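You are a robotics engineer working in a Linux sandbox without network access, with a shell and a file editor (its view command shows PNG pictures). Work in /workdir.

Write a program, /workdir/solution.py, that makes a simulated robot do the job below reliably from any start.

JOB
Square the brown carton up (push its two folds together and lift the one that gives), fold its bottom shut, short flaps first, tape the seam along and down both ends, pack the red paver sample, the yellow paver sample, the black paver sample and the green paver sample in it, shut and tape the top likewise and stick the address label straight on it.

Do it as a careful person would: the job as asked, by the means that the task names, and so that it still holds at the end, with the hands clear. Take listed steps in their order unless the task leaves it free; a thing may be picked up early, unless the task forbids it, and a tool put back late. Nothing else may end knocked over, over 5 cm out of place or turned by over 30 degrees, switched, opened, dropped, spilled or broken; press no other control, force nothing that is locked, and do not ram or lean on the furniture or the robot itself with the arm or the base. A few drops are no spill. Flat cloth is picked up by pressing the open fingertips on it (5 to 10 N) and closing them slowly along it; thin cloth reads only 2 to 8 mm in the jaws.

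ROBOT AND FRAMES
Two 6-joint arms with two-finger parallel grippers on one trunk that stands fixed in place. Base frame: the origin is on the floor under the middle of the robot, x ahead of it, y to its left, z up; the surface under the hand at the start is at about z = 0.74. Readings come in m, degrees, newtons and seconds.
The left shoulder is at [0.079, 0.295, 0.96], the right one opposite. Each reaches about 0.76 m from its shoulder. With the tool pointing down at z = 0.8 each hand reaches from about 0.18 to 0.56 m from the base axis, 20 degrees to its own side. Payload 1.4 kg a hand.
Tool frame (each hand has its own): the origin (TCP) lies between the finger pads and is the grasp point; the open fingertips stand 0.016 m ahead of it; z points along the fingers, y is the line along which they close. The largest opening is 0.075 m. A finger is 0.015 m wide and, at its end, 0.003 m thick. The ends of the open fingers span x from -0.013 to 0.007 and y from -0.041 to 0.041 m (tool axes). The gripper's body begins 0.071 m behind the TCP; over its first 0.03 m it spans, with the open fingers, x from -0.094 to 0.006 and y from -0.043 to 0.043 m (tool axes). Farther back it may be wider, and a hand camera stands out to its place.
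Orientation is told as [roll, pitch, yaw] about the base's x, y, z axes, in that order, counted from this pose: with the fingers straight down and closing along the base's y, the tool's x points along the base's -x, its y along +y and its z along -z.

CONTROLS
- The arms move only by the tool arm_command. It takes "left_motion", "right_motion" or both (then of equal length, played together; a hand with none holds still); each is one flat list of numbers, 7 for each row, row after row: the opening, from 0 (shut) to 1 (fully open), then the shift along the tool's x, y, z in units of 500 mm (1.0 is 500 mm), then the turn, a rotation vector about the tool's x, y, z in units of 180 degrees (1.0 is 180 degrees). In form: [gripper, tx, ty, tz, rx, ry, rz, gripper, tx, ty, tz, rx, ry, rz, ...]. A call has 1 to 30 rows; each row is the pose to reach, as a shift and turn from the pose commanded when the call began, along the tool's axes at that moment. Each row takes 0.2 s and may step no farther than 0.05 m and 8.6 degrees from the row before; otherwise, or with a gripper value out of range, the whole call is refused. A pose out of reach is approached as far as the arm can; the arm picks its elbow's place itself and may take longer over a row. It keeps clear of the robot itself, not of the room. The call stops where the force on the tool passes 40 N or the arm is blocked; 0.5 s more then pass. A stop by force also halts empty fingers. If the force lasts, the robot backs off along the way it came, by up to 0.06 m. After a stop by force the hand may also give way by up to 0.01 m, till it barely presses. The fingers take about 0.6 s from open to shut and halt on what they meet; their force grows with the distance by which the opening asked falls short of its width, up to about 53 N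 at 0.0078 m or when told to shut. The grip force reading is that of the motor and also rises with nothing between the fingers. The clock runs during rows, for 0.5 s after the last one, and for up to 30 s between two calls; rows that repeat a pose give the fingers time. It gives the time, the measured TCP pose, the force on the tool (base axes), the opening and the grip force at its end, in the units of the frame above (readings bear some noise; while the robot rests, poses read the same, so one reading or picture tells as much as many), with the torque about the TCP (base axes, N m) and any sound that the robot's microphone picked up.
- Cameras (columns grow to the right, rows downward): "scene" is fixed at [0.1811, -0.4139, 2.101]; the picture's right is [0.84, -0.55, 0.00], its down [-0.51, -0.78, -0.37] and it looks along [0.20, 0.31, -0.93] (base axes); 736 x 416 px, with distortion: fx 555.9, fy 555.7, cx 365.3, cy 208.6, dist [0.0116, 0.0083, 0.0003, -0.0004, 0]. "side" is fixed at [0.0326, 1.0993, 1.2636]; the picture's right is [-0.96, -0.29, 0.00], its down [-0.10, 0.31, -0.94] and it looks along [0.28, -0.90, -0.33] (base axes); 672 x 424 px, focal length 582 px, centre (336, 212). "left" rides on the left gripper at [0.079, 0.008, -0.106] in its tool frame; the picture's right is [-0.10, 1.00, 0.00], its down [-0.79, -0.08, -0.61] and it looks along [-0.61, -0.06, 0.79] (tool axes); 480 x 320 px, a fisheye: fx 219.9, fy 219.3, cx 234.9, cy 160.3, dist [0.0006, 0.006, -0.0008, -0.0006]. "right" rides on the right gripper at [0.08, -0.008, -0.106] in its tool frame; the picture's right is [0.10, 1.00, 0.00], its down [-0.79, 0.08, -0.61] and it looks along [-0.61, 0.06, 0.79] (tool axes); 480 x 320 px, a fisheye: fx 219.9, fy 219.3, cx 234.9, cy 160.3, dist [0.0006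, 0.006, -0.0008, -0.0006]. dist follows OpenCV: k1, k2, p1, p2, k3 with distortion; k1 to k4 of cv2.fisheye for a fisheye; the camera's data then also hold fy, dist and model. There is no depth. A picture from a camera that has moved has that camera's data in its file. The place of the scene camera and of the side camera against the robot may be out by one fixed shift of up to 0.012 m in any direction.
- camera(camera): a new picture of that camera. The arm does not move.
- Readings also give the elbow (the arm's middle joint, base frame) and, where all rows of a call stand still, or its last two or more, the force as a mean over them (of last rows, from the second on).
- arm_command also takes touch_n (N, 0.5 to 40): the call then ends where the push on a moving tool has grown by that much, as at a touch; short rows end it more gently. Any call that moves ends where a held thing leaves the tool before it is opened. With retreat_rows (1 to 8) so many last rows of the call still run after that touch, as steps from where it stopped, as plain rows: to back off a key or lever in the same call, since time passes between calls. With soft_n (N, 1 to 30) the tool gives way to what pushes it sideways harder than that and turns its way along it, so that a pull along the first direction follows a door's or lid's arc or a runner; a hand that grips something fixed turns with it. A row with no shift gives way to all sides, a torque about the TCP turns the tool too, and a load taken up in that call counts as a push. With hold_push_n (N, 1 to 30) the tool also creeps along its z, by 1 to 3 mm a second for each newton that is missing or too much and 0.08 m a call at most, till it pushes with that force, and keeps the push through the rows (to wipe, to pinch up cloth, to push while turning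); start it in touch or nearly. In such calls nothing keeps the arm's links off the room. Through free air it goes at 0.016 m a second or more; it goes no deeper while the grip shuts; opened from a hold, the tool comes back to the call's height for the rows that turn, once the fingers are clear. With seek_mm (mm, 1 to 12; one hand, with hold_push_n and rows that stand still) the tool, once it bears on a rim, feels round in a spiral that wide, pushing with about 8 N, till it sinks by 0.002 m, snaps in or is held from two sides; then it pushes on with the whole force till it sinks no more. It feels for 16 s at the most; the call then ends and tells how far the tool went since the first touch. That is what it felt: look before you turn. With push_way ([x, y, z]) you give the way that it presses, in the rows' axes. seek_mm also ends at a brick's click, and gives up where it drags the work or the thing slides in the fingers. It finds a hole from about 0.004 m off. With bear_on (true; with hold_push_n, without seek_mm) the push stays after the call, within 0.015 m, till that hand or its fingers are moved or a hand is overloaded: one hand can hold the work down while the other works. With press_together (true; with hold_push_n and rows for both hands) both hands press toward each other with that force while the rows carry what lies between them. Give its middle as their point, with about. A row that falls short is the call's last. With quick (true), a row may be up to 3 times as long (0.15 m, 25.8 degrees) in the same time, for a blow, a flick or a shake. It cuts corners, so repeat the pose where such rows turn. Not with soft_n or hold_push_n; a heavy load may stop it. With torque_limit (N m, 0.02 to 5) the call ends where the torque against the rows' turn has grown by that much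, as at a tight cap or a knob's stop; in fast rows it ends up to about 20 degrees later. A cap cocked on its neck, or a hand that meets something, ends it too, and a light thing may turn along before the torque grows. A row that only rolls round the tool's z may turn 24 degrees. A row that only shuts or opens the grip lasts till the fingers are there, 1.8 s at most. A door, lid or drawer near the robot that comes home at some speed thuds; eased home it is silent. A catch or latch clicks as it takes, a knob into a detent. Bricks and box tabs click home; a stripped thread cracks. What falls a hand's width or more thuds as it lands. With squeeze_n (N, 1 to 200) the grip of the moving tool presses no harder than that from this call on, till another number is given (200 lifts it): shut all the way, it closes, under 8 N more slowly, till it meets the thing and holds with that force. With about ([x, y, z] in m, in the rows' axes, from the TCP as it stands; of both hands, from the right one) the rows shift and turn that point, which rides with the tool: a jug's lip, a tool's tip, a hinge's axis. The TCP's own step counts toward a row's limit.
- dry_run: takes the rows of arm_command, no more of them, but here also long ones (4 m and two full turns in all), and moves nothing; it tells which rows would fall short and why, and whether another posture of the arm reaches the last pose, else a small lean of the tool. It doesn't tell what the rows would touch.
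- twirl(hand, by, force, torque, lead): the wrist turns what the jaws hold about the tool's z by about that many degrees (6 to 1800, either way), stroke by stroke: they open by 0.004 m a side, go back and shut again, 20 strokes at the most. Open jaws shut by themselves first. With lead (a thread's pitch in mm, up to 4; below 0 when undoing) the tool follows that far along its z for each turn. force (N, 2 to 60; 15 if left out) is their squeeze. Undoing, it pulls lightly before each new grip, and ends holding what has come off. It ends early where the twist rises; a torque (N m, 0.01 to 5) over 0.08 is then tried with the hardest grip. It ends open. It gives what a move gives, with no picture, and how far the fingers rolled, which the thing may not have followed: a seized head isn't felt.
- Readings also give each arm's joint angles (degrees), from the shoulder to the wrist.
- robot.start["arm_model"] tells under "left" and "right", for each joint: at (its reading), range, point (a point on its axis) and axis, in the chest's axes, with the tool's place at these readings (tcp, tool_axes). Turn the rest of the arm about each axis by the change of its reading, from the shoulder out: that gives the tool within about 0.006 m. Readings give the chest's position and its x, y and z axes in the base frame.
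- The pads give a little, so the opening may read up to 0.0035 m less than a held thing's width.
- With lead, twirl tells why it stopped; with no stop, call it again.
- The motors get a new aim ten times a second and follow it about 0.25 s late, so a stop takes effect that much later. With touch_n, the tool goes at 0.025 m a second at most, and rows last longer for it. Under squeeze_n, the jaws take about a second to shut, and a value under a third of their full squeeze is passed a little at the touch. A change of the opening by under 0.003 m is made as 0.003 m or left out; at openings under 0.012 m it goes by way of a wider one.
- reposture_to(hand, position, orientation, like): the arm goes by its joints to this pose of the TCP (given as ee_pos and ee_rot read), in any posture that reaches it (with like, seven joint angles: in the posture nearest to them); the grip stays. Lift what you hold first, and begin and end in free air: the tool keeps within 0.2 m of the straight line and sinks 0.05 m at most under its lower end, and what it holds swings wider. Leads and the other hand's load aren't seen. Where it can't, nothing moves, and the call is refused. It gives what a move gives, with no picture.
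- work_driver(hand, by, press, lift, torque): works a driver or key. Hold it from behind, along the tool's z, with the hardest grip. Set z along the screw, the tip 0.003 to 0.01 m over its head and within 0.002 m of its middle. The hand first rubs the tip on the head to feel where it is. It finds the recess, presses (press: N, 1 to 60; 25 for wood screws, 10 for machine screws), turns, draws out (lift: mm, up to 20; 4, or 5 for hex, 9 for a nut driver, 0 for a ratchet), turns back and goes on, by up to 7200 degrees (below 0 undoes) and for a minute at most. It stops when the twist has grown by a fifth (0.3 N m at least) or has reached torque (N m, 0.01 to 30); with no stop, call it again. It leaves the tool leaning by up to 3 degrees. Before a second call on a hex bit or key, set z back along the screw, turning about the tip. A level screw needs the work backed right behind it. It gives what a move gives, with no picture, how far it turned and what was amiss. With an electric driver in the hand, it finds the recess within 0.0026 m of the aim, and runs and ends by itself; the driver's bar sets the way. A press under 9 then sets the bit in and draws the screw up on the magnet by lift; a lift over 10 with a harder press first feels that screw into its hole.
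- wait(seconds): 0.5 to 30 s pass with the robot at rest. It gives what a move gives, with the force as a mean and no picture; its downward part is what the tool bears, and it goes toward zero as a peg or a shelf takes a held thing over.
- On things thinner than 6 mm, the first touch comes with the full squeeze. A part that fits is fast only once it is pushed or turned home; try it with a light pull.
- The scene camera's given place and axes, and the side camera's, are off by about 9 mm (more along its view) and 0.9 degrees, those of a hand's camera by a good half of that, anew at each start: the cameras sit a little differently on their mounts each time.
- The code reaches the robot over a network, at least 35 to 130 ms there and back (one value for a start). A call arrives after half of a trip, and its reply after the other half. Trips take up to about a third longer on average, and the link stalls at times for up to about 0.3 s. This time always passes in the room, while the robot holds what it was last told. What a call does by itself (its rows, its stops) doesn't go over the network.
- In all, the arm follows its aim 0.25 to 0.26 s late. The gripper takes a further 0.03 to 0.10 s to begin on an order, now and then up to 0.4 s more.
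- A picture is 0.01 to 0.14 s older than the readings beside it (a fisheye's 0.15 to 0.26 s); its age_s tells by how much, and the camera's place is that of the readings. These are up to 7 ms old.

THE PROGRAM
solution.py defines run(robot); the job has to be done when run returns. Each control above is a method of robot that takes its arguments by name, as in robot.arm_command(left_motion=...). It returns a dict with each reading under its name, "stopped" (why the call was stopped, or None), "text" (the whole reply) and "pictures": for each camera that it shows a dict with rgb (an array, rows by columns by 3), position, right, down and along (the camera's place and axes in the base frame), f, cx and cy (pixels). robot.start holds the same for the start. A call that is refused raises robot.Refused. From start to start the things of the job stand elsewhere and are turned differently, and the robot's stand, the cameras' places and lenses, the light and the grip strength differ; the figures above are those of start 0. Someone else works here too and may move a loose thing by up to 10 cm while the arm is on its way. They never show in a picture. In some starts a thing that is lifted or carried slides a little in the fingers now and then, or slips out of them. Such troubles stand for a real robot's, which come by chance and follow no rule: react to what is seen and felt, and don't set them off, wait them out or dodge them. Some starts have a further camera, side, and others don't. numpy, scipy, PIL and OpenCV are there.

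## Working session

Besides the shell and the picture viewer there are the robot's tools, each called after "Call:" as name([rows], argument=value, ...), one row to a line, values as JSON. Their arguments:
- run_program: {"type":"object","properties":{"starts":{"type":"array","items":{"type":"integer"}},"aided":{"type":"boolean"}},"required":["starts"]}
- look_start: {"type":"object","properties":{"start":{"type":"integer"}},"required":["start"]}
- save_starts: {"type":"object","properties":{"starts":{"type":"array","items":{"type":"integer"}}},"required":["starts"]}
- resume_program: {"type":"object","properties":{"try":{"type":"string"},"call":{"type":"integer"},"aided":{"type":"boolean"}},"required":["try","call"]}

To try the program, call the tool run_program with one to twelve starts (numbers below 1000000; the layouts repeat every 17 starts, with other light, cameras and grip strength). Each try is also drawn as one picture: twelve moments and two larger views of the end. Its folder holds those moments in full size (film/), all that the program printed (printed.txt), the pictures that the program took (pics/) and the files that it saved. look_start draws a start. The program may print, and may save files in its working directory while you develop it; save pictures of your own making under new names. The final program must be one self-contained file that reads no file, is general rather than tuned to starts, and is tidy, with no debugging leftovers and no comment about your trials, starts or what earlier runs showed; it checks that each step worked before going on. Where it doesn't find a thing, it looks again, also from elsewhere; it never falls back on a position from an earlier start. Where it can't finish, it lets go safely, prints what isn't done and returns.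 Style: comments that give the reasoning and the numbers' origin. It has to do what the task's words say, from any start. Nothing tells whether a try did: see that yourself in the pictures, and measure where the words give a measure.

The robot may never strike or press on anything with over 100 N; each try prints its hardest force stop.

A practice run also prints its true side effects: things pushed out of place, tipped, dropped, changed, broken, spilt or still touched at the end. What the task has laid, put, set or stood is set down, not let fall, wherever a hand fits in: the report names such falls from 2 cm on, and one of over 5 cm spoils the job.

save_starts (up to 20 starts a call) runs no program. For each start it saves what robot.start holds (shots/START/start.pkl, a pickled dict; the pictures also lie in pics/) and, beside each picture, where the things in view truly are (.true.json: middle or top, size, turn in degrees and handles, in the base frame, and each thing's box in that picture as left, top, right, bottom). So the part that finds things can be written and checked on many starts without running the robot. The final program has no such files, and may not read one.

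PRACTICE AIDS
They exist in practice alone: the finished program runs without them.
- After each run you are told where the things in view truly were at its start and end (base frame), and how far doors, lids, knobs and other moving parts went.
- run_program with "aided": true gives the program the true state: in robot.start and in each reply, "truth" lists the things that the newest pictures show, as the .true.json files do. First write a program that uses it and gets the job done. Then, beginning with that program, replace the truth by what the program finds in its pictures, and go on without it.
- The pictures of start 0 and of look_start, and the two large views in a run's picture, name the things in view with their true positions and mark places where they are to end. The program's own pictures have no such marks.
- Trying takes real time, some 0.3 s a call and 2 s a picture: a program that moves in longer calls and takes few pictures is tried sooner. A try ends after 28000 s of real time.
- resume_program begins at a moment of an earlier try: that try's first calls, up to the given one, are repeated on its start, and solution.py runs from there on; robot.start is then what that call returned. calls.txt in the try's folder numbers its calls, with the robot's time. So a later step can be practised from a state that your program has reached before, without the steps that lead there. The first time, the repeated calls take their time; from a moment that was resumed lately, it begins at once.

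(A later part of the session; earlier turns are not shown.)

```bash
cd /workdir; sed -n 840,1240p dev/job.py
```

```text
    def bend_near_flap(self):
        """The left hand bends the near flap half way, while its inner finger holds the left short flap down. True if it has not slipped."""
        rig, L, H, P = self.rig, self.rig.left, self.H, self.on_box
        L.opening = 0.8
        rig.go(L, P(fork(H, 0, 0.11)), v=0.12)
        self.see_box({**ALL_UP, 'near': 8, 'right': 105, 'left': 65}, L)
        rig.go(L, P(fork(H, 0, 0.10)), P(fork(H, 0, 0.045)), v=0.08)
        L.opening = 0.54
        rig.go(L, P(fork(H, 0, 0.035)), P(fork(H, 0, 0.012), -2 * Z), P(fork(H, 0), -9 * Z), v=0.05)
        rig.go(L, P(fork(H, 25), -10 * Z), P(fork(H, 55), -10 * Z), w=15)
        back = [P(fork(H, 20), -5 * Z), P(fork(H, 15, 0.012)), P(fork(H, 15, 0.11, 0.005))]
        self.see_box({**ALL_UP, 'near': 42, 'right': 105, 'left': 90})
        if np.linalg.norm(self.off_by(L, fork(H, 55))) < 0.016:
            return True
        rig.go(L, *back, v=0.08, w=25)
        return False

    def take_over_near_flap(self):
        """The right hand leaves the right short flap, now caught, and presses the near flap down; true if it is down."""
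        rig, (L, R), H, P, hold = self.rig, self.rig.arms, self.H, self.on_box, self.over_right_wall

        def near(angle, f=0, off=0.004):
            """A flat hand meets the flap with the tip's rough corner. A push flatter than 0.3 : 1 would shove the box, a steeper one slip."""
            return P(on_flap('near', angle, H, 0.054, 0.045, aim(115, 33), off)[0], (0, min(0.15 + (90 - angle) / 110, 0.3) * f, -f))
        R.opening = 0.85
        rig.go(R, hold(85, 0.045, 0), hold(85, 0.045, 0).shifted(0, 0, 0.03), P(tip_at((0.085, 0.02, H + 0.1), aim(115, 42, 6))), v=0.12)
        L.opening, R.opening = 0.24, 0
        rig.both((P(fork(H, 60), -10 * Z), near(45).shifted(0, 0, 0.06)), (P(fork(H, 66, 0, -0.002), -10 * Z), near(52, off=0.025)), v=0.12, w=15)
        rig.trim(R)
        shares = ((-0.002, 10, near(57)), (-0.002, 6, near(61, 5)), (0, 2, near(63, 8)))
        rig.both(*[(P(fork(H, 66, 0, out), -f * Z), T) for out, f, T in shares], v=0.04)
        # The least rub would drag the box, so the jaws open and rise clear of both flaps before they leave.
        L.opening, free = 0.4, fork(H, 64, 0.004, 0.009)
        rig.both((P(free), near(63, 8.5)), v=0.02)
        rig.both((P(free.along(0, 0, -0.05)), near(66, 9)), (P(fork(H, 45, 0.03, 0.01).along(0, 0, -0.07)), near(68, 9)), v=0.1)
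        if R.miss < 0.018:
            rig.go(R, near(80, 10), near(92, 13), v=0.04)
        return R.miss < 0.018

    def fold_near_flap(self):
        rig, (L, R), hold = self.rig, self.rig.arms, self.over_right_wall
        for _ in range(5):
            if self.bend_near_flap():
                if self.take_over_near_flap():
                    return
            elif not self.astray():
                continue
            # Left alone, the near flap rests at about 24 degrees and keeps the short flaps caught, so both hands are free to begin anew.
            caught = {**ALL_UP, 'near': 24, 'right': 82, 'left': 82}
            R.opening = 0.95 * (R.opening > 0)
            rig.go(R, relaxed(R.goal), R.goal.along(0, 0, -0.03).shifted(0, 0, 0.06), v=0.1)
            self.see_box(caught, L, R)
            if self.astray():
                self.set_straight(caught)
            R.opening = 0.95
            self.travel(R, hold(40, 0.06, 0).shifted(0, 0, 0.06), hold(40, 0.055, 0, 0.012))
            self.press_right_flap(70)
            L.opening = 0.8
            self.travel(L, self.on_box(fork(self.H, 0, 0.12)))
        raise Failed('the near flap does not go down')

    def fold_far_flap(self):
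        """The left hand creases the far flap, and then holds both long flaps down with a finger on each."""
        rig, (L, R), H, P = self.rig, self.rig.arms, self.H, self.on_box

        def far(angle, radius=0.05, f=0):
            return P(pinch('far', angle, H, radius), -f * Z, 0 * Z)

        def astride(y, rise, sideways=0, f=0):
            return P(straddle(H, y, rise), vec(0, -sideways, -f))
        L.opening = 0.7
        rig.go(L, L.goal.shifted(0, 0, 0.04), far(0, 0.12), v=0.12)
        self.pinch_flap('far', lambda: self.see_box({'far': -3}, L))
        rig.go(L, *[far(a, f=3) for a in (10, 30, 50, 70)], w=18)
        rig.go(L, far(50), far(37))     # where it comes to rest
        rig.grip(L, 0.3)
        rig.go(L, far(37, 0.11))
        L.opening = 0.66
        for _ in range(4):
            rig.go(L, astride(0.02, 0.085), astride(0.02, 0.055), v=0.1)
            rig.go(L, astride(0.016, 0.042, 1.5, 2), astride(0.004, 0.025, 2.5, 6), astride(0, 0.01, 1, 9), astride(0, 0, 0, 12), v=0.04)
            self.see_box({})
            if (np.abs(self.off_by(L, straddle(H))) < (0.02, 0.012, 0.012)).all():
                break
            rig.go(L, astride(0.005, 0.015, 0, 3), astride(0.02, 0.055), v=0.08)
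        else:
            raise Failed('the long flaps do not lie flat')
        rig.go(R, R.goal.along(0, 0, -0.08), v=0.1)
        self.box_size(H + 0.006)
        self.holding_down = L

    def fold_short_flaps(self):
        self.fold_right_flap()
        self.fold_left_flap()

    def fold_long_flaps(self):
        self.fold_near_flap()
        self.fold_far_flap()

    def shut(self):
        self.fold_short_flaps()
        self.fold_long_flaps()

    # ---- Taping ----
    #
    # The roller, 0.012 m in radius, touches an end wall at x = 0.124 and the flaps at z = 0.013. It lays tape only where it presses with
    # 4 N or more. The strip begins and ends 0.035 to 0.04 m below the rim, which leaves the legs their length of some 0.05 m.

    def gun_at(self, x, z, lean, fx=0.0, fz=0.0):
        """The right hand's pose for the gun's roller on the seam's line, z above the rim, with the handle leaning to the left."""
        grip = ROLLER.inv() @ TAPING_GRIP
        return self.on_box(Pose((x, 0, self.H + z), rot(Y, -lean) @ GUN_UP) @ grip, (fx, 0, fz), grip.inv().p)

    def roll(self, part, *poses):
        """A part of the strip counts as laid if the tape is heard to rip off the roll, and the box has not given way."""
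        rig, R = self.rig, self.rig.right
        rig.heard = ''
        stop = rig.go(R, *poses, v=0.04)
        off = (R.at.p - R.goal.p) * (1, 1, 'wall' not in part)
        if not stop and np.linalg.norm(off) < 0.015 and 'rip' in rig.heard:
            self.laid.add(part)

    def roll_right_half(self):
        """Up the right wall and half way along the seam, while the left hand holds the flaps, and with them the box, down."""
        rig, R, gun = self.rig, self.rig.right, self.gun_at
        self.travel(R, gun(0.165, -0.034, 3))
        rig.go(rig.left, pushing(rig.left.goal, -16.5 * Z, TIP))
        self.see_box({}, R)
        rig.go(R, gun(0.145, -0.034, 3), v=0.05)
        rig.trim(R)
        self.roll('right wall', gun(0.127, -0.034, 3), gun(0.124, -0.034, 3, -5.5), gun(0.124, -0.006, 3, -5.5, 1))
        rig.go(R, gun(0.127, 0.002, 4, -1, 1), gun(0.128, 0.028, 8), v=0.05)      # well clear of the rim, at which the roller could jam
        rig.trim(R, tol=0.005)
        self.roll('right half', gun(0.102, 0.026, 15), gun(0.102, 0.013, 15), gun(0.102, 0.013, 15, 0, -7), gun(0.02, 0.013, 15, -0.5, -7))

    def roll_left_half(self):
        """On along the seam and down the left wall."""
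        rig, (L, R), gun = self.rig, self.rig.arms, self.gun_at

        def steady(azimuth):
            return tip_at((-0.082, 0.062, self.H + 0.005), aim(azimuth, 20, -85))

        def room(azimuth):
            T = self.box @ steady(azimuth)
            reach = ease(L, [T, T.shifted(0, 0, 0.03)], self.blocks('box'), 12, 0.012)
            return reach if reach < 0.3 else min(reach, 1 + apart(L, L.reach(T), R, R.reach(gun(-0.135, -0.04, 44)))[0] / 0.03)
        # The empty box would slide from the roller at the left wall, so the left hand presses on it, if it has room beside the right one.
        azimuth, easy = best((-55, -45, -35), room)
        steadied, L.opening, T = easy > 0.3, 0, steady(azimuth)
        if steadied:
            self.travel(L, self.on_box(T.shifted(0, 0, 0.03)), self.on_box(T), self.on_box(T, -20 * Z), v=0.05)
        else:
            self.park(L)
        self.roll('left half', gun(0, 0.013, 20, -0.5, -6.5), gun(-0.1, 0.013, 36, -0.5, -6.5))
        if not rig.go(R, gun(-0.106, 0.016, 37, 0, -1), gun(-0.134, 0.016, 40), v=0.04) and (steadied or self.H == TOP):
            self.roll('left wall', gun(-0.134, -0.016, 44), gun(-0.124, -0.016, 44, 2), gun(-0.122, -0.016, 44, 6), gun(-0.122, -0.04, 44, 6, -0.3))
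            rig.go(R, R.goal.shifted(-0.015 * self.box.R[:, 0]), v=0.05)
        if steadied:
            rig.go(L, self.on_box(T), self.on_box(T.along(0, 0, -0.015).shifted(0, 0, 0.035)), v=0.1)
            self.park(L)
        # Drawn 0.085 m away from where it last stuck, the tape snaps on the blade.
        rig.go(R, R.goal.shifted(-0.085 * self.box.R[:, 0] + 0.01 * Z), gun(-0.22, 0.06, 36), v=0.07)
        self.see_box({})

    def lay_strip(self):
        """Roll one strip up the right wall, along the seam and down the left wall; or what is missing of it."""
        rig, (L, R), gun = self.rig, self.rig.arms, self.gun_at
        if len(self.laid) == 4:
            return
        if self.gun_grip(self.at['gun'], grips=[TAPING_GRIP])[2] < 0.15:
            self.move_gun(self.gun_spot)
        self.take(R, 'gun', lambda: self.gun_grip(self.at['gun'], grips=[TAPING_GRIP]))
        if self.holding_down:
            self.roll_right_half()
            if len(self.laid) < 2:
                rig.go(R, relaxed(R.goal), gun(0.12, 0.08, 10), v=0.1)
                return
            rig.go(L, relaxed(L.goal), L.goal.along(0, 0, -0.05), v=0.08)       # the tape holds the flaps now
            self.holding_down = None
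        else:
            self.travel(R, gun(0.02, 0.06, 15))
            self.see_box({}, R)
            rig.go(R, gun(0.02, 0.013, 15), gun(0.02, 0.013, 15, -0.5, -7), v=0.05)
        self.roll_left_half()

    def tape(self):
        self.laid = set()
        for _ in range(3):
            self.carrying(self.lay_strip)
            self.carrying(self.stow_gun)
            if len(self.laid) == 4:
                return
            if self.H == BOTTOM and not self.holding_down:
                self.see_box({})
                self.set_straight({})
        raise Failed('the tape does not stick all along')

    # ---- Moving the empty box ----

    def clasp(self, y, force):
        """A fingertip on each end wall, 0.087 m up: on the walls either way up, clear of the flaps' hinges."""
        rig = self.rig
        rig.left.opening = rig.right.opening = 0
        self.place_hands(*end_tips(self.box, y, 0.087, 0.03))
        rig.both(end_tips(self.box, y, 0.087, 0.015))
        rig.trim(*rig.arms)
        rig.both(end_tips(self.box, y, 0.087, 0.002), end_tips(self.box, y, 0.087, 0, force), v=0.04)

    def astray(self):
        """Has the empty box drifted to where the hands would be in each other's way?"""
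        d, turn = self.box.gap(self.spot)
        return self.H == BOTTOM and (d > 0.035 or turn > 8)

    def set_straight(self, flaps):
        self.clasp(0, 5)
        self.rig.both(end_tips(self.spot, 0, 0.087, 0, 5), end_tips(self.spot, 0, 0.087), end_tips(self.spot, 0, 0.087, 0.03), v=0.04, w=12)
        self.box = self.spot
        self.see_box(flaps, *self.rig.arms)

    def swing_over(self):
        """Between two fingertips below and beside its centre of mass (0.11 m up), the box swings over by its own weight."""
        rig, end = self.rig, self.spot.along(0, 0.008, 0)       # it comes down about that much short
        self.clasp(-0.017, 8)
        # Its corners need 0.15 m to swing through. The lift ends downward, which leaves the soft arms nearer their commands.
        rig.both(end_tips(self.box, -0.017, 0.168, 0, 8), end_tips(self.box, -0.017, 0.158, 0, 7), v=0.04)
        rig.call('wait', seconds=1.5)
        # It hangs some 35 degrees short of upright, so it is rolled flat over the edge that lands first.
        rig.both(*[end_tips(end, y, z, 0, 8) for y, z in ((-0.06, 0.155), (-0.06, 0.116), (-0.03, 0.112), (0, 0.096), (0.017, 0.078))], v=0.045, w=15)
        rig.both(end_tips(end, 0.017, 0.08), end_tips(end, 0.017, 0.082, 0.03), v=0.05)
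        self.box = self.spot
        self.box_size(TOP + FLAP)
        self.park(rig.right)

    def turn_over(self):
        rig, (L, R) = self.rig, self.rig.arms
        self.see_box({}, L)
        self.spot = self.upright_spot
        for _ in range(3):
            self.swing_over()
            self.travel(L, in_box(self.box, 1, 0, 0.225, 0, 46))
            self.see_box({}, L)
            for _ in range(3):      # once it is packed, the box is too heavy to be set straight
                if (np.array(self.box.gap(self.spot)) > (0.02, 4.5)).any():
                    self.set_straight({})
            self.park(R)
            # Either way up the box has the same outline, so a fingertip feels whether it is open: shut flaps would stop it 0.028 m short.
            over = in_box(self.box, 1, 0, 0.225, 0, 46)
            self.travel(L, over, in_box(self.box, 1, 0, 0.155, 0, 50), v=0.08)
            upright = L.at.p[2] - TABLE < 0.155 + 0.016
            rig.go(L, over)
            if upright:
                self.H = TOP
                return
        raise Failed('the carton does not turn over')

    # ---- Packing ----

    def pack(self, name):
        """The pavers go in as two stacks of two, 0.07 m high, side by side; the hand tilts toward the middle to clear the long flaps."""
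        rig, L = self.rig, self.rig.left
        layer, side = divmod(PAVERS.index(name), 2)
        side, dips = 1 - 2 * side, (52, 60, 68)
        self.find(name)
        for _ in range(3):
            if self.paver_grip(L, name, dips)[2] < 0.15:
                self.move_paver(name, placed(self.box, BOX_FOOT + (0, 0, 0, 0.04)))
        grip = self.take(L, name, lambda: self.paver_grip(L, name, dips))
        held_dip = np.degrees(np.arcsin(-grip.R[2, 2]))
        dip = min(held_dip, 56)     # the steepest at which the arm reaches into the box
        low = 0.036 + 0.035 * layer + 0.035 * np.sin(np.radians(held_dip - dip))        # the hand's height when the paver's lowest corner lands

        def at(y, z, tilt=0, dip=dip):
            return in_box(self.box, side, y, z, tilt, dip)
        self.see_box(ALL_UP)
        in_full_view = self.box
        try:
            self.travel(L, at(0, 0.225, 0, 46))
            with suppress(Failed):      # under the arm, the box is at best seen well enough to tell that it has been moved
                if self.see_box(ALL_UP) < 0.02:
                    self.box = in_full_view
            rig.go(L, at(0, 0.215, 0, 46), v=0.08)
            rig.trim(L)
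            rig.go(L, at(0, 0.17, 0, 50), at(0.005, 0.135, 3, 52), at(0.036, low + 0.04, 16), v=0.08)
            rig.trim(L)
            rig.go(L, at(0.036, low, 16), v=0.05)
        except Upset:
            if (np.abs(self.box.inv() @ L.at.p)[:2] > (LONG - 0.01, WIDE - 0.01)).any():     # else it has slipped into the box
                raise
        self.release(L, 0.7)
        del self.at[name]
        out = [at(0.03, low + 0.04, 16), at(0.005, 0.135, 3, 52), at(0, 0.17, 0, 50)]
        rig.go(L, *[T for T in out if T.p[2] > L.goal.p[2]], at(0, 0.225, 0, 46), v=0.1)

    # ---- The label ----

    def stick_label(self):
        """The left hand takes the label by the end that stands out of the feeder and lays it along the box, where the right one dabs it on."""
        rig, (L, R), P = self.rig, self.rig.arms, self.on_box
        H = TOP + 0.002

        def at(x, up=0.0, style=None):
            return self.at['label'] @ tip_at((x, 0, 0.075 + up), aim(0, *(style or (dip, roll))))

        def easy(style):
            return ease(L, [at(-0.075, 0.01, style), at(-0.038, 0, style)], self.blocks('label'), 12, 0.012) - style[0] / 100 + style[1] / 1000

        def hanging(h):
            """The hand h over the top, so placed that the label's free end, which hangs 0.064 m below it and 0.097 m from it, stays on its mark."""
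            return P(tip_at((0.058 - np.sqrt(0.097 ** 2 - min(h, 0.064) ** 2), 0.032, H + h), aim(0, 28, roll)))

        def dab(x, up=0.0, f=0.0):
            return P(tip_at((x, 0.028, H + 0.002 + up), aim(130, 55, 15)), -f * Z)
        self.park(R)
        self.see_box({})
        L.opening = 0.4
        self.find('label')
        for _ in range(4):
            dip, roll = best([(d, r) for d in (28, 36, 44, 52) for r in (90, -90)], easy)[0]
            self.travel(L, at(-0.08, 0.015))
            if self.find('label', L):
                break
        rig.go(L, at(-0.07, 0.003), v=0.05)
        rig.trim(L)
        rig.go(L, at(-0.038), v=0.05)
        rig.trim(L)
        rig.grip(L, 0, rows=5)
        rig.go(L, at(-0.038, 0.015), at(-0.05, 0.04), v=0.03)
        rig.go(L, at(-0.10, 0.10), v=0.06)
        L.carried = np.array([(0, 0, z, 0.04) for z in (0.04, 0.08)])
        self.travel(L, hanging(0.11))
        R.opening = 0
        self.travel(R, dab(0.11, 0.08))
        rig.go(L, hanging(0.075), v=0.06)
        rig.trim(L)
        rig.go(L, *[hanging(h) for h in (0.064, 0.055, 0.045, 0.03, 0.018, 0.006)], v=0.03)
        L.carried = np.zeros((0, 4))
        for x in (0.045, 0.015, -0.015, -0.045):        # dabs, since a stroke would drag the label
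            rig.go(R, dab(x, 0.02), dab(x), dab(x, f=7), v=0.06)
            if x == 0.015:      # with half of it stuck and held, the left hand slides off its glue
                rig.grip(L, 0.12)
                rig.go(L, hanging(0.009).shifted(-0.035 * self.box.R[:, 0]), v=0.02)
                rig.go(L, L.goal.along(0, 0, -0.07).shifted(0, 0, 0.03))
            rig.go(R, dab(x), dab(x, 0.02), v=0.06)
        rig.go(R, dab(0.0, 0.08))

    def label(self):
        L, R = self.rig.arms
        for _ in range(3):
            self.stick_label()
            self.park(L)
            self.park(R)
            self.see_box({})
            found = fit(self.look(), 'white', lambda: [LABEL[0] * (1, 1, 0) + TOP * Z], self.box.along(0, 0.03, 0))
            if found.share > 0.6:       # the rest is print
                if found.pose.gap(self.box)[1] > 10:
                    raise Failed('the label sits askew')
                return
        raise Failed('the label does not come to lie on the carton')

    # ---- The whole ----

    def tidy(self):
        L, R = self.rig.arms
        self.park(L)
        self.carrying(self.move_gun, self.gun_home)
        self.park(R)

    def steps(self):
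        return [('look the table over', self.survey), ('make room', self.make_room), ('square the carton up', self.square_up),
                ('stand it bottom up', self.stand_up), ('fold the bottom shut', self.shut), ('tape the bottom', self.tape),
                ('turn the carton upright', self.turn_over),
                *[('pack the %s paver' % name, lambda name=name: self.carrying(self.pack, name)) for name in PAVERS],
                ('fold the top shut', self.shut), ('tape the top', self.tape), ('stick the label on', self.label),
                ('put the tape gun back', self.tidy)]

    def let_go(self):
        """Set down what is held, stop pressing, and take the hands away."""
        self.holding_down = None
        for arm in self.rig.arms:
            if arm in self.held:
                with suppress(Failed):
                    self.put(arm, self.came_from)
            with suppress(Failed):
                self.rig.go(arm, relaxed(arm.goal))
                if arm not in self.held and self.wall:
                    self.rig.grip(arm, max(arm.opening, 0.3))
                    self.back_off(arm)
                    self.park(arm)


def run(robot):
    job = Job(robot)
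    steps = job.steps()
    for i, (name, step) in enumerate(steps):
        try:
            step()
        except (Failed, robot.Refused) as reason:
            print('Stopped: %s. Not done: %s.' % (reason, ', '.join(name for name, _ in steps[i:])))
            job.let_go()
            return
        print('Done: %s.' % name)
```

```bash
cd /workdir; cat dev/core.py; cat dev/harness.py
```

```text
import re
from contextlib import suppress
from math import ceil
from reg import *

# ======== The soft arms ========

# Joint angles with the hand turned out to its own side, clear of the work and of the scene camera's view of it.
PARK = vec(-75, 5, 90, 70, 90, 0)
# Postures in which each hand's camera sees the table from 0.2 m or more; they spread every joint widely, so that each zero shows.
SURVEY = {'left': [(-45, 12, 124, 49, 53, 52), (1, 39, 83, 58, 50, 63), (9, -11, 144, 18, 77, 111),
                   (38, 5, 118, 35, 115, 50), (27, 22, 91, 52, 109, 26), (19, 42, 51, 81, 119, 41),
                   (26, 12, 130, -9, 110, -83), (13, 34, 70, 73, 65, -105), (4, 44, 67, 78, 55, -88)],
          'right': [(-47, 17, 116, 41, 49, 42), (0, 7, 128, 36, 51, 86), (36, 19, 78, 82, 117, 49),
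                    (24, 25, 73, 62, 104, 33), (12, 33, 63, 71, 59, -37), (41, 0, 136, 21, 124, -109),
                    (20, 0, 141, -2, 95, -107), (0, 35, 70, 71, 60, -112), (-20, 34, 81, 80, 75, -102)]}
# Measured properties of this make of arm, joint by joint from the shoulder.
STIFF = vec(80, 80, 80, 10, 10, 10)                 # the motors' stiffness, N m / rad; at the fingertip 0.1 to 0.2 N / mm across the fingers, 1 along them
DRAG = vec(0.35, 0.7, 0.8, 1.4, 1.2, 1.3)           # degrees by which friction holds a joint behind its command
FLEX = vec(0, 0.05, 0.05, 0.27, 0.1, 0.1)           # degrees per N m by which a link yields unseen by its motor
PLAY = vec(0.16, 0.07, 0.07, 0.07, 0.07, 0.07)      # degrees of backlash
# The middle of the shut fingers' end, in the tool's frame.
TIP = vec(-0.003, 0, 0.014)
# The open right hand's two fingertips and its fingers' two outer corners, in the tool's frame.
MARKS = np.array([(3.5, -40.1, 15.1), (3.5, 40.1, 15.1), (3.3, -62.3, -70.8), (4.0, 63.4, -63.2)]) / 1000


class Failed(Exception):
    """A step cannot be done."""


class Upset(Failed):
    """A thing has slipped out of the fingers, or lies where they cannot take it."""


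def weight_torque(kin, q):
    """The joints' torques from the links' own weight (estimated, in kg)."""
    T, P, A = kin.frames(q)
    tau = np.zeros(6)
    for j, mass, centre in ((1, 1.2, (P[1] + P[2]) / 2), (2, 0.9, (P[2] + P[3]) / 2), (3, 0.45, (P[3] + P[4]) / 2),
                            (4, 0.4, P[4]), (5, 0.7, T @ vec(-0.044, 0, -0.09))):
        d = centre - P[:j + 1]
        tau[:j + 1] += 9.81 * mass * (A[:j + 1, 1] * d[:, 0] - A[:j + 1, 0] * d[:, 1])
    return tau


def pushing(T, force, point):
    """The pose T, at which the hand is to push with that force (base axes) at that point (tool frame).
    There is no force sensor, but the joints are springs: a push is commanded as the deflection that it causes."""
    T = relaxed(T)
    T.bears = (-np.asarray(force, float), point)
    return T


def relaxed(T):
    """The same pose without its push."""
    return Pose(T.p, T.R)


def rows_between(a, b, v, w, least=1):
    """Rows of 0.2 s from a to b, at up to v m/s, w degrees/s and 3 N of change in the push."""
    d, angle = a.gap(b)
    fa, fb = getattr(a, 'bears', None), getattr(b, 'bears', None)
    point = (fb or fa or (0, 0 * Z))[1]
    fa, fb = (f[0] if f else 0 * Z for f in (fa, fb))
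    n = max(int(max(d / (v * 0.2), angle / (w * 0.2), np.linalg.norm(fb - fa) / 3)) + 1, least)
    return [pushing(a.toward(b, t), -fa - t * (fb - fa), point) for t in np.arange(1, n + 1) / n]


def through(start, poses, v=0.2, w=35):
    out = []
    for T in poses:
        out += rows_between(out[-1] if out else start, T, v, w)
    return out


class Arm:
    """One arm. goal and at are true poses (wanted, and reached); cmd and motor are poses as the motors know them (commanded, and read)."""

    def __init__(self, side, reading):
        self.side, self.kin = side, Kinematics(side)
        self.offset, self.base, self.mount = np.zeros(6), Pose(), None      # joint zeros, base and camera mount: see calibrate
        self.opening = 1.0
        self.load, self.carried = (0.0, 0 * Z), np.zeros((0, 4))            # the held thing's mass and centre, and its shape as balls
        self.bias, self.lead = np.zeros(6), np.zeros(6)                     # added to the joints' commands: see Rig.trim and motor_rows
        self.read(reading)
        self.cmd, self.first, self.unsure = self.motor, self.q, True
        self.goal = self.at

    def read(self, r):
        s = self.side
        if s + '_ee_pos' in r:
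            self.motor, self.width = Pose(r[s + '_ee_pos'], rpy_to_R(r[s + '_ee_rot'])), r[s + '_grip_width']
            # The angles come rounded to 0.1 degrees, and so does the pose: their mean is the finer. The third reading belongs to no joint.
            q, rough = self.kin.inverse(self.motor), np.delete(r[s + '_joint angles'], 2)
            self.q = rough if q is None or np.abs(q - rough).max() > 0.3 else (q + rough) / 2

    def load_torque(self, q, push=None):
        T, P, A = self.kin.frames(q)
        tau = np.zeros(6)
        for force, point in ((-9.81 * self.load[0] * Z, self.load[1]), push or (0 * Z, 0 * Z)):
            tau += (np.cross(T @ point - P, force) * A).sum(1)
        return tau

    def bend(self, q):
        """True joint angles less the read ones."""
        return self.offset + FLEX * (weight_torque(self.kin, q) + self.load_torque(q))

    def pose_of(self, q):
        return self.base @ self.kin.forward(q + self.bend(q))

    @property
    def at(self):
        return self.pose_of(self.q)

    @property
    def miss(self):
        return self.at.gap(self.goal)[0]

    def joints_for(self, T):
        q = self.kin.inverse(self.base.inv() @ T)
        return None if q is None else q - self.bend(q)

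    def reach(self, T):
        q = self.joints_for(T)
        if q is None:
            raise Failed('the %s hand cannot reach its place' % self.side)
        return q

    def give(self, T):
        """Compliance matrix (m / N) of the soft joints at the fingertip."""
        tool, P, A = self.kin.frames(self.kin.inverse(self.base.inv() @ T))
        J = np.cross(A, tool @ TIP - P)
        return J.T / STIFF @ J

    def swing(self, T, start=None):
        """Rows to T that are straight in the joints' angles, at up to 0.04 m and 7 degrees each."""
        q0, q1 = self.reach(start or self.goal), self.reach(T)
        P = [self.pose_of(q) for q in np.linspace(q0, q1, 9)]
        d, angle = np.max([a.gap(b) for a, b in zip(P, P[1:])], 0) * 8
        return [self.pose_of(q) for q in np.linspace(q0, q1, int(max(d / 0.04, angle / 7)) + 2)[1:]]

    def motor_rows(self, path, rest):
        """Poses to command so that the hand truly follows the path: each joint leads by its friction and by what load and push deflect it."""
        last = self.joints_for(self.goal)
        rows = []
        for T in path + [path[-1]] * rest:
            q = self.reach(T)
            if last is not None:
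                self.lead = np.clip(self.lead + 3 * (q - last), -DRAG, DRAG)
            if rest and len(rows) == len(path) + rest - 1:
                self.lead = np.zeros(6)
            last = q
            q = q + self.lead + self.bias - np.degrees(self.load_torque(q, getattr(T, 'bears', None)) / STIFF)
            low = np.maximum(self.kin.LOW + 0.3, (-999, -999, 17, -999, -999, -999))      # the elbow must not go over its dead point
            rows.append(self.kin.forward(np.clip(q, low, self.kin.HIGH - 0.3)))
        return rows


class Rig:
    """Both arms and the cameras. The robot takes moves relative to its last command, so that command is kept track of here."""

    def __init__(self, robot):
        self.robot = robot
        self.left, self.right = Arm('left', robot.start), Arm('right', robot.start)
        self.arms = (self.left, self.right)
        self.scene_pose = None
        self.heard = ''

    def other(self, arm):
        return self.left if arm is self.right else self.right

    def call(self, name, **arguments):
        reply = getattr(self.robot, name)(**arguments)
        self.heard += str(reply.get('heard') or '')
        for a in self.arms:
            a.read(reply)
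        return reply

    def send(self, rows):
        """Play motor poses within arm_command's limits (30 rows a call, 0.05 m and 8.6 degrees a row); returns the reason of a stop."""
        while True:
            fine = {a: [a.cmd] for a in rows}
            for row in zip(*rows.values()):
                d, angle = np.max([p[-1].gap(T) for p, T in zip(fine.values(), row)], 0)
                k = int(max(d / 0.048, angle / 8.3)) + 1
                for p, T in zip(fine.values(), row):
                    p += [p[-1].toward(T, j / k) for j in range(1, k + 1)]
            total = len(p) - 1
            size = ceil(total / ceil(total / 30))
            motion = {}
            for a, p in fine.items():
                D = [a.cmd.inv() @ T for T in p[1:size + 1]]
                motion[a.side + '_motion'] = [float(x) for T in D for x in (a.opening, *(T.p / 0.5), *(rotvec(T.R) / np.pi))]
            reply = self.call('arm_command', **motion)
            stop, short = reply['stopped'], re.search(r'(left|right) hand out of reach.*?row (\d+).*?short by ([\d.]+) m', reply['text'])
            if short and not stop:      # such a row is the call's last, and its command ends somewhere on its way
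                row = int(short.group(2))
                for a, p in fine.items():
                    left_over = float(short.group(3)) / (p[row].gap(p[row - 1])[0] + 1e-6) * (a.side == short.group(1))
                    a.cmd, a.goal, a.lead, a.unsure = p[row].toward(p[row - 1], min(left_over, 1)), a.at, np.zeros(6), True
                return short.group(0)
            if not stop:
                for a, p in fine.items():
                    a.cmd = p[size]
                if size == total:
                    return None
                rows = {a: p[size + 1:] for a, p in fine.items()}
                continue
            # Any stop sets the commands of both hands to where the hands are, so an idle hand's push has to be given anew.
            row = re.search(r'row (\d+)', stop)
            row = min(int(row.group(1)), size) if row else size
            idle = {a: a.cmd for a in self.arms if a not in rows}
            for a in self.arms:
                a.cmd, a.unsure = a.motor, True
            if 'left the tool' in stop and not any(a.load[0] for a in rows):     # a flap is meant to leave the fingers
                rows = {a: p[row:] for a, p in fine.items()}
                rows.update({a: [T] * (total + 1 - row) for a, T in idle.items()})
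                continue
            for a, p in fine.items():
                if "row's line" in stop:        # the robot has backed off along the rows
                    line = [S.toward(T, t) for S, T in zip(p, p[1:row + 1]) for t in np.linspace(0, 1, 11)]
                    a.cmd = min(line, key=lambda T: np.linalg.norm(T.p - a.motor.p))
                a.goal, a.lead = a.at, np.zeros(6)
            for a, T in idle.items():
                if T.gap(a.cmd)[0] > 0.008:
                    self.send({a: [T] * 2})
                else:
                    a.goal = a.at
            return stop

    def move(self, paths, rest=2):
        """Follow true poses, one a row, and stand for rest rows at the end; returns the reason of a stop."""
        n = max(len(p) for p in paths.values())
        stop = self.send({a: a.motor_rows(list(p) + [p[-1]] * (n - len(p)), rest) for a, p in paths.items()})
        if not stop:
            for a, p in paths.items():
                a.goal = p[-1]
        for a in paths:
            if a.load[0] and (a.width < 0.012 or 'left the tool' in (stop or '')):      # the thinnest load, the gun's handle, is 0.022 m thick
                raise Upset('the %s hand lost its load' % a.side)
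        # A hard push leaves the hand so far behind its command that the robot may call it blocked and let go: press again, a little less.
        ends = {a: (p[-1], *getattr(p[-1], 'bears', (0 * Z, TIP))) for a, p in paths.items()}
        if 'blocked' in (stop or '') and any(np.linalg.norm(force) > 9 for _, force, _ in ends.values()):
            return self.move({a: through(a.goal, [pushing(T, -0.85 * force, point)]) for a, (T, force, point) in ends.items()})
        return stop

    def go(self, arm, *poses, v=0.2, w=35, rest=2):
        """Straight lines through the poses."""
        return self.move({arm: through(arm.goal, poses, v, w)}, rest)

    def both(self, *pairs, v=0.2, w=35, rest=2):
        """Both hands pass their poses, given as (left, right), at the same moments."""
        paths = {a: [a.goal] for a in self.arms}
        for pair in pairs:
            n = max(len(rows_between(p[-1], T, v, w)) for p, T in zip(paths.values(), pair))
            for p, T in zip(paths.values(), pair):
                p += rows_between(p[-1], T, v, w, n)
        return self.move({a: p[1:] for a, p in paths.items()}, rest)

    def grip(self, arm, opening, rows=3):
        arm.opening = opening
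        return self.move({arm: [arm.goal] * rows}, rest=0)

    def trim(self, *arms, tol=0.0015):
        """Take out what friction and load have left between the goal and the hand (in free air only)."""
        for _ in range(2):
            off = [a for a in arms if a.miss > tol or a.at.gap(a.goal)[1] > 1.0]
            if not off:
                return
            for a in off:
                e = a.reach(a.goal) - a.q
                a.lead = np.clip(4 * e, -DRAG, DRAG)
                a.bias += e - np.clip(e, -DRAG, DRAG)       # only what friction cannot explain is a lasting error
            self.move({a: [a.goal] * 2 for a in off})

    def resync(self, arm):
        """Where the last command is not known exactly, an absolute one (in free air) makes it known."""
        if not arm.unsure:
            return
        q = arm.reach(arm.goal) - np.degrees(arm.load_torque(arm.q) / STIFF)
        T = arm.kin.forward(q)
        with suppress(self.robot.Refused):
            self.call('reposture_to', hand=arm.side, position=T.p.tolist(), orientation=R_to_rpy(T.R).tolist(), like=np.insert(q, 2, 0).tolist())
            arm.cmd, arm.bias, arm.lead, arm.unsure = T, np.zeros(6), np.zeros(6), False

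    def look(self, camera):
        """A new picture, with its camera's calibrated pose."""
        p = Picture(self.call('camera', camera=camera)['pictures'][camera])
        for a in self.arms:
            if a.side == camera:
                p.q = a.q + PLAY * np.tanh((a.q - a.kin.inverse(a.cmd)) / 0.3)      # a joint rests at that end of its play which friction holds it to
                a.mount = a.mount or a.motor.inv() @ p.pose
                p.pose = a.pose_of(p.q) @ a.mount
        if camera == 'scene' and self.scene_pose:
            p.pose = self.scene_pose
        return p

    def park(self):
        self.move({a: a.swing(a.pose_of(PARK)) for a in self.arms})


def finger_marks(pictures):
    """Pixels of the four MARKS. The dark hand stays put in its own pictures, so it is what stays dark in nearly all of them."""
    g = np.percentile(np.array([p.rgb.max(-1) for p in pictures], np.float32), 85, axis=0)
    g = cv2.resize(g.astype(np.float32), None, fx=4, fy=4, interpolation=cv2.INTER_CUBIC)
    body, table = np.s_[1080:1200, 760:1160], np.s_[200:400, 500:1400]      # the lower middle and the top of the enlarged picture
    n, parts = cv2.connectedComponents((g < 0.55 * np.median(g[body]) + 0.45 * np.median(g[table])).astype(np.uint8))
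    hand = parts == np.bincount(parts[body].ravel(), minlength=n)[1:].argmax() + 1
    v, u = np.nonzero(hand[:1100])
    marks = []
    for side, dv, du in ((-1, 1, 0), (1, 1, 0), (-1, 0, 1), (1, 0, 1)):     # each half's topmost and outermost pixels
        half = (u - 940) * side > 0
        s = (-dv * v + du * side * u)[half]
        top = s > s.max() - 4
        marks.append((u[half][top].mean(), v[half][top].mean()))
    return (np.array(marks) + 0.5) / 4 - 0.5


def calibrate(rig, scene, shots):
    """The hands lie degrees and millimetres from where they are read, and the cameras too. So the scene camera's pose and each arm's
    joint zeros, base and camera mount are fitted such that all pictures agree on the table's specks, and each hand's camera sees its
    fingers where they are. Returns the least number of pictures that have served for an arm."""
    grid, given = Grid(), scene.pose
    mounts = {a: a.mount for a in rig.arms}
    marks = {a: shots[a][0].local_rays(finger_marks(shots[a])) for a in rig.arms}
    # How far each unknown may be off (m, rad), after the robot's data: the scene camera; then for each arm its joints, mount and base.
    spread = np.r_[[0.009] * 3, [0.012] * 3,
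                   np.tile(np.r_[0.008, 0.015, 0.015, [0.04] * 3, [0.006] * 3, [0.008] * 3, 0.012, 0.012, 0.006, 0.004, 0.006], 2)]

    def apply(z):
        x = z * spread
        for a, y in zip(rig.arms, (x[6:23], x[23:])):
            a.offset, a.mount = np.degrees(y[:6]), nudged(mounts[a], y[6:12])
            a.base = Pose().turned(X, np.degrees(y[15]), a.kin.base).turned(Y, np.degrees(y[16]) - 0.5, a.kin.base).shifted(y[12:15])
            # The hand's axes are read degrees off, its place only millimetres: so the likeliest base undoes the joints' shift.
            a.base = a.base.shifted(a.kin.forward(a.first).p - a.kin.forward(a.first + a.offset).p)
        return nudged(given, x[:6])

    def misses(z):
        S = apply(z)
        return [level_hit(a.pose_of(p.q) @ a.mount, rays) - level_hit(S, seen) for a, p, rays, seen in pairs]

    def residual(z):
        out = [m.ravel() / 0.006 for m in misses(z)]
        for a in rig.arms:
            d = a.mount.inv() @ (MARKS if a is rig.right else MARKS[[1, 0, 3, 2]] * (1, -1, 1))
            out.append((d / np.linalg.norm(d, axis=1)[:, None] - marks[a]).ravel() / 0.002)
        return np.concatenate(out + [z])

    z = np.zeros(len(spread))
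    for near in (False, True):
        scene.pose = apply(z)
        ref = texture(scene, grid)[0]
        pairs = []
        for a in rig.arms:
            for p in shots[a]:
                found = locate(p, ref, grid, a.pose_of(p.q) @ a.mount, near)
                if found and len(found[0]) >= 20:
                    pick = np.random.default_rng(0).permutation(len(found[0]))[:60]
                    pairs.append((a, p, p.local_rays(found[0][pick]), scene.local_rays(scene.project(found[1][pick]))))
        if not pairs:
            return 0
        for _ in range(3):
            z = least_squares(residual, z, max_nfev=4, loss='soft_l1', f_scale=2.0).x
            rms = np.array([np.sqrt((m ** 2).mean()) for m in misses(z)])
            if rms.max() < 0.003 or len(pairs) < 2:     # a true match agrees to about 0.001 m
                break
            pairs.pop(rms.argmax())
    rig.scene_pose = scene.pose = apply(z)
    for a in rig.arms:
        a.goal = a.pose_of(a.kin.inverse(a.cmd))
        for p in shots[a]:
            p.pose = a.pose_of(p.q) @ a.mount
    return min(sum(p[0] is a for p in pairs) for a in rig.arms)
"""Practice harness: logs, extra pictures, checkpoints."""
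import sys, glob, os
os.environ.setdefault('OMP_NUM_THREADS', '1')
sys.path.insert(0, '/workdir/dev')
import job, core, see
from job import *
from dbg import *
from xh import body
cv2.setNumThreads(1)
HELP = ('look', 'travel', 'park', 'release', 'roll', 'look', 'views', 'carrying', '<lambda>', '<listcomp>', 'place_hands')
def where():
    f = sys._getframe(1)
    while f and (not f.f_code.co_filename.endswith('job.py') or f.f_code.co_name in HELP): f = f.f_back
    return f'{f.f_code.co_name}:{f.f_lineno}' if f else '?'
def xyz(T): return '(%.3f %.3f %.0f)' % (*T.p[:2], yaw_of(T))
def true_pose(name, near):
    T = S['truth'] or []
    key = dict(label='address label', carton='brown carton', gun='red tape gun').get(name, 'paver sample')
    c = [t for t in T if t['name'] == key]
    if not c: return None
    t = min(c, key=lambda t: np.linalg.norm(np.array(t['centre'][:2]) - near.p[:2]))
    P = on_table(*t['centre'][:2], t['yaw'] + 90 * (name not in ('gun', 'carton')))
    return (P.along(0.1415, -0.051, 0) if name == 'gun' else P), t.get('tilt'), t['centre'][2]
J = dict(snaps={}, job=None)
_move, _spot, _box, _fit = Rig.move, Job.spot_in, Job.see_box, job.fit
def move(rig, paths, *a, **kw):
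    j, w = J['job'], where(); heard = len(rig.heard)
    try: stop = _move(rig, paths, *a, **kw)
    except Failed as e: say(w, 'EXC', e); raise
    B = j.box or Pose()
    txt = [f"{a.side[0]} e{(B.R.T @ (a.at.p - a.goal.p) * 1000).round().astype(int)} F{(B.R.T @ a.force).round().astype(int)} w{a.width * 1000:.1f}" + (f" lag{a.cmd.gap(a.motor)[0] * 1000:.0f}" if a.cmd.gap(a.motor)[0] > 0.04 else '') for a in rig.arms if a in paths or np.abs(getattr(a.goal, 'bears', (0 * Z,))[0]).max() > 0]
    if not w.startswith('survey'): say(w, *txt, 'STOP ' + stop[:90] if stop else '', rig.heard[heard:][:60])
    for key, cams in J['snaps'].items():
        if w.startswith(key): look(j, w.replace(':', ''), *cams)
    return stop
def look(j, tag, *cams):
    cams = [c for c in cams or ('side',) if c != 'side' or 'side' in J['cams']] or ['scene']
    snap(j.rig, tag, *cams)
    b = body()
    say('  snap', tag, b and xyz(b)[:-1] + ' z%.0f)' % (1000 * thing('brown carton left wall')['centre'][2]), angles())
def spot_in(j, pictures, name):
    ok = _spot(j, pictures, name)
    t = name in j.at and true_pose(name, j.at[name])
    say('  SEE', name, ok, name in j.at and xyz(j.at[name]), t and ('err', ((j.at[name].p - t[0].p)[:2] * 1000).round().astype(int), round(wrap(yaw_of(j.at[name]) - yaw_of(t[0]), 180)), 'tilt', t[1]), 'share %.2f' % J['share'])
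    return ok
def fit_(pictures, kind, shape, guess, extra=(), **kw):
    r = _fit(pictures, kind, shape, guess, extra, **kw); J['share'] = r[2]
    if kind == 'white' and where().startswith('label'): say('  LABEL', xyz(J['job'].box.inv() @ r[0]), 'share %.2f' % r[2], thing('address label'))
    if extra:
        b = body(); c = thing('brown carton')
        say('  FIT', where(), 'guess', xyz(guess), 'got', xyz(r[0]), np.round(r[1]), 'share %.2f' % r[2], 'true', b and xyz(b), c and (c['centre'], c['yaw'], c['tilt']), 'wall', wall()[0], angles())
    return r
Rig.move, Job.spot_in, job.fit = move, spot_in, fit_
def plan_of(j):
    out = []
    for name, step in j.steps():
        out += [(name + ' short', j.fold_short_flaps), (name + ' long', j.fold_long_flaps)] if step == j.shut else [(name, step)]
    return out
def make(last=99, snaps={}, hook=None, ends=('scene', 'side')):
    @guarded
    def run(robot):
        J['snaps'], first = snaps, 0
        if robot.start.get('time_s', 0) > 0:
            key = np.r_[robot.start['time_s'], robot.start['left_ee_pos'], robot.start['right_ee_pos']]
            found = min(glob.glob('/workdir/runs/*/ck_*.key'), key=lambda f: np.abs(np.loadtxt(f) - key).max())
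            run_, name = found.split('/')[-2], found.split('/')[-1][3:-4]
            j = restore(run_, name, robot); first = int(name); J['cams'] = j.cams; say('resumed', found, np.abs(np.loadtxt(found) - key).max())
        else:
            j = S['obj'] = Job(robot); j.cams = J['cams'] = list(robot.start['pictures'])
        J['job'] = j
        for a in j.rig.arms: a.unsure = getattr(a, 'unsure', False)
        for k, v in vars(Job(robot)).items(): vars(j).setdefault(k, v)
        if hook: hook(j)
        for i, (name, step) in list(enumerate(plan_of(j)))[first:last + 1]:
            say('=== STEP', i, name)
            try: step()
            except Exception as e:
                print('FAILED', i, name, [f'{f.name}:{f.lineno}' for f in traceback.extract_tb(e.__traceback__) if f.filename.endswith('job.py')], repr(e)[:120])
                say(traceback.format_exc()[-500:]); look(j, 'fail', 'scene', 'side', 'left', 'right'); checkpoint('crash', j)
                return
            if name.startswith('tape') and J.get('legs'):
                L = j.rig.left; L.opening = 1
                try: j.travel(L, j.box @ tip_at((-0.17, 0, j.H + 0.04), aim(0, 55))); look(j, 'leg%02d' % i, 'left'); j.park(L)
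                except Failed as e: say('no leg view', e)
            if i: look(j, 'end%02d' % i, *ends)
            r = j.rig.call('wait', seconds=0.5)
            checkpoint('%02d' % (i + 1), j); np.savetxt('ck_%02d.key' % (i + 1), np.r_[r['time_s'], r['left_ee_pos'], r['right_ee_pos']])
        print('done to', last)
    return run
```

```bash
cd /workdir; for s in 143 147 148 151 152; do echo == $s; cat runs/091_start$s/printed.txt | tail -3; wc -l runs/091_start$s/calls.txt; ls runs/091_start$s; ls runs/091_start$s/pics | wc -l; done; head -c 900 runs/091_start143/calls.txt
```

```text
== 143
Done: pack the red paver.
Done: pack the yellow paver.
Stopped: no hand can reach the black. Not done: pack the black paver, pack the green paver, fold the top shut, tape the top, stick the label on, put the tape gun back.
346 runs/091_start143/calls.txt
calls.txt
film
film.png
pics
printed.txt
solution.py
188
== 147
Done: stand it bottom up.
Done: fold the bottom shut.
Stopped: the right hand has no room to take the gun. Not done: tape the bottom, turn the carton upright, pack the red paver, pack the yellow paver, pack the black paver, pack the green paver, fold the top shut, tape the top, stick the label on, put the tape gun back.
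453 runs/091_start147/calls.txt
calls.txt
film
film.png
pics
printed.txt
solution.py
200
== 148
Done: pack the green paver.
Done: fold the top shut.
Stopped: the tape does not stick all along. Not done: tape the top, stick the label on, put the tape gun back.
534 runs/091_start148/calls.txt
calls.txt
film
film.png
pics
printed.txt
solution.py
240
== 151
Done: pack the red paver.
Done: pack the yellow paver.
Stopped: cannot get hold of the black. Not done: pack the black paver, pack the green paver, fold the top shut, tape the top, stick the label on, put the tape gun back.
402 runs/091_start151/calls.txt
calls.txt
film
film.png
pics
printed.txt
solution.py
242
== 152
Done: stand it bottom up.
Done: fold the bottom shut.
Stopped: the tape does not stick all along. Not done: tape the bottom, turn the carton upright, pack the red paver, pack the yellow paver, pack the black paver, pack the green paver, fold the top shut, tape the top, stick the label on, put the tape gun back.
309 runs/091_start152/calls.txt
calls.txt
film
film.png
pics
printed.txt
solution.py
152
1 5.0 s arm_command
2 5.7 s reposture_to
3 6.5 s reposture_to
4 6.6 s camera
5 9.6 s arm_command
6 9.6 s camera
7 9.7 s camera
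8 12.5 s arm_command
9 12.6 s camera
10 12.7 s camera
11 16.7 s arm_command
12 16.7 s camera
13 16.8 s camera
14 20.6 s arm_command
15 20.7 s camera
16 20.8 s camera
17 24.2 s arm_command
18 24.2 s camera
19 24.3 s camera
20 28.9 s arm_command
21 29.0 s camera
22 29.1 s camera
23 33.9 s arm_command
24 34.0 s camera
25 34.0 s camera
26 37.2 s arm_command
27 37.3 s camera
28 37.4 s camera
29 39.8 s arm_command
30 39.8 s camera
31 39.9 s camera
32 46.1 s arm_command
33 66.9 s camera
34 71.8 s arm_command
35 71.8 s camera
36 71.9 s camera
37 73.3 s arm_command
38 74.7 s arm_command
39 76.1 s arm_command
40 77.9 s arm_command
41 79.5 s arm_command
42 81.2 s arm_command
43 87.7 s arm_command
44 89.0 s arm_command
45 90.4 s arm_command
46 92.8 s arm_command
47 94.2 s ar
```

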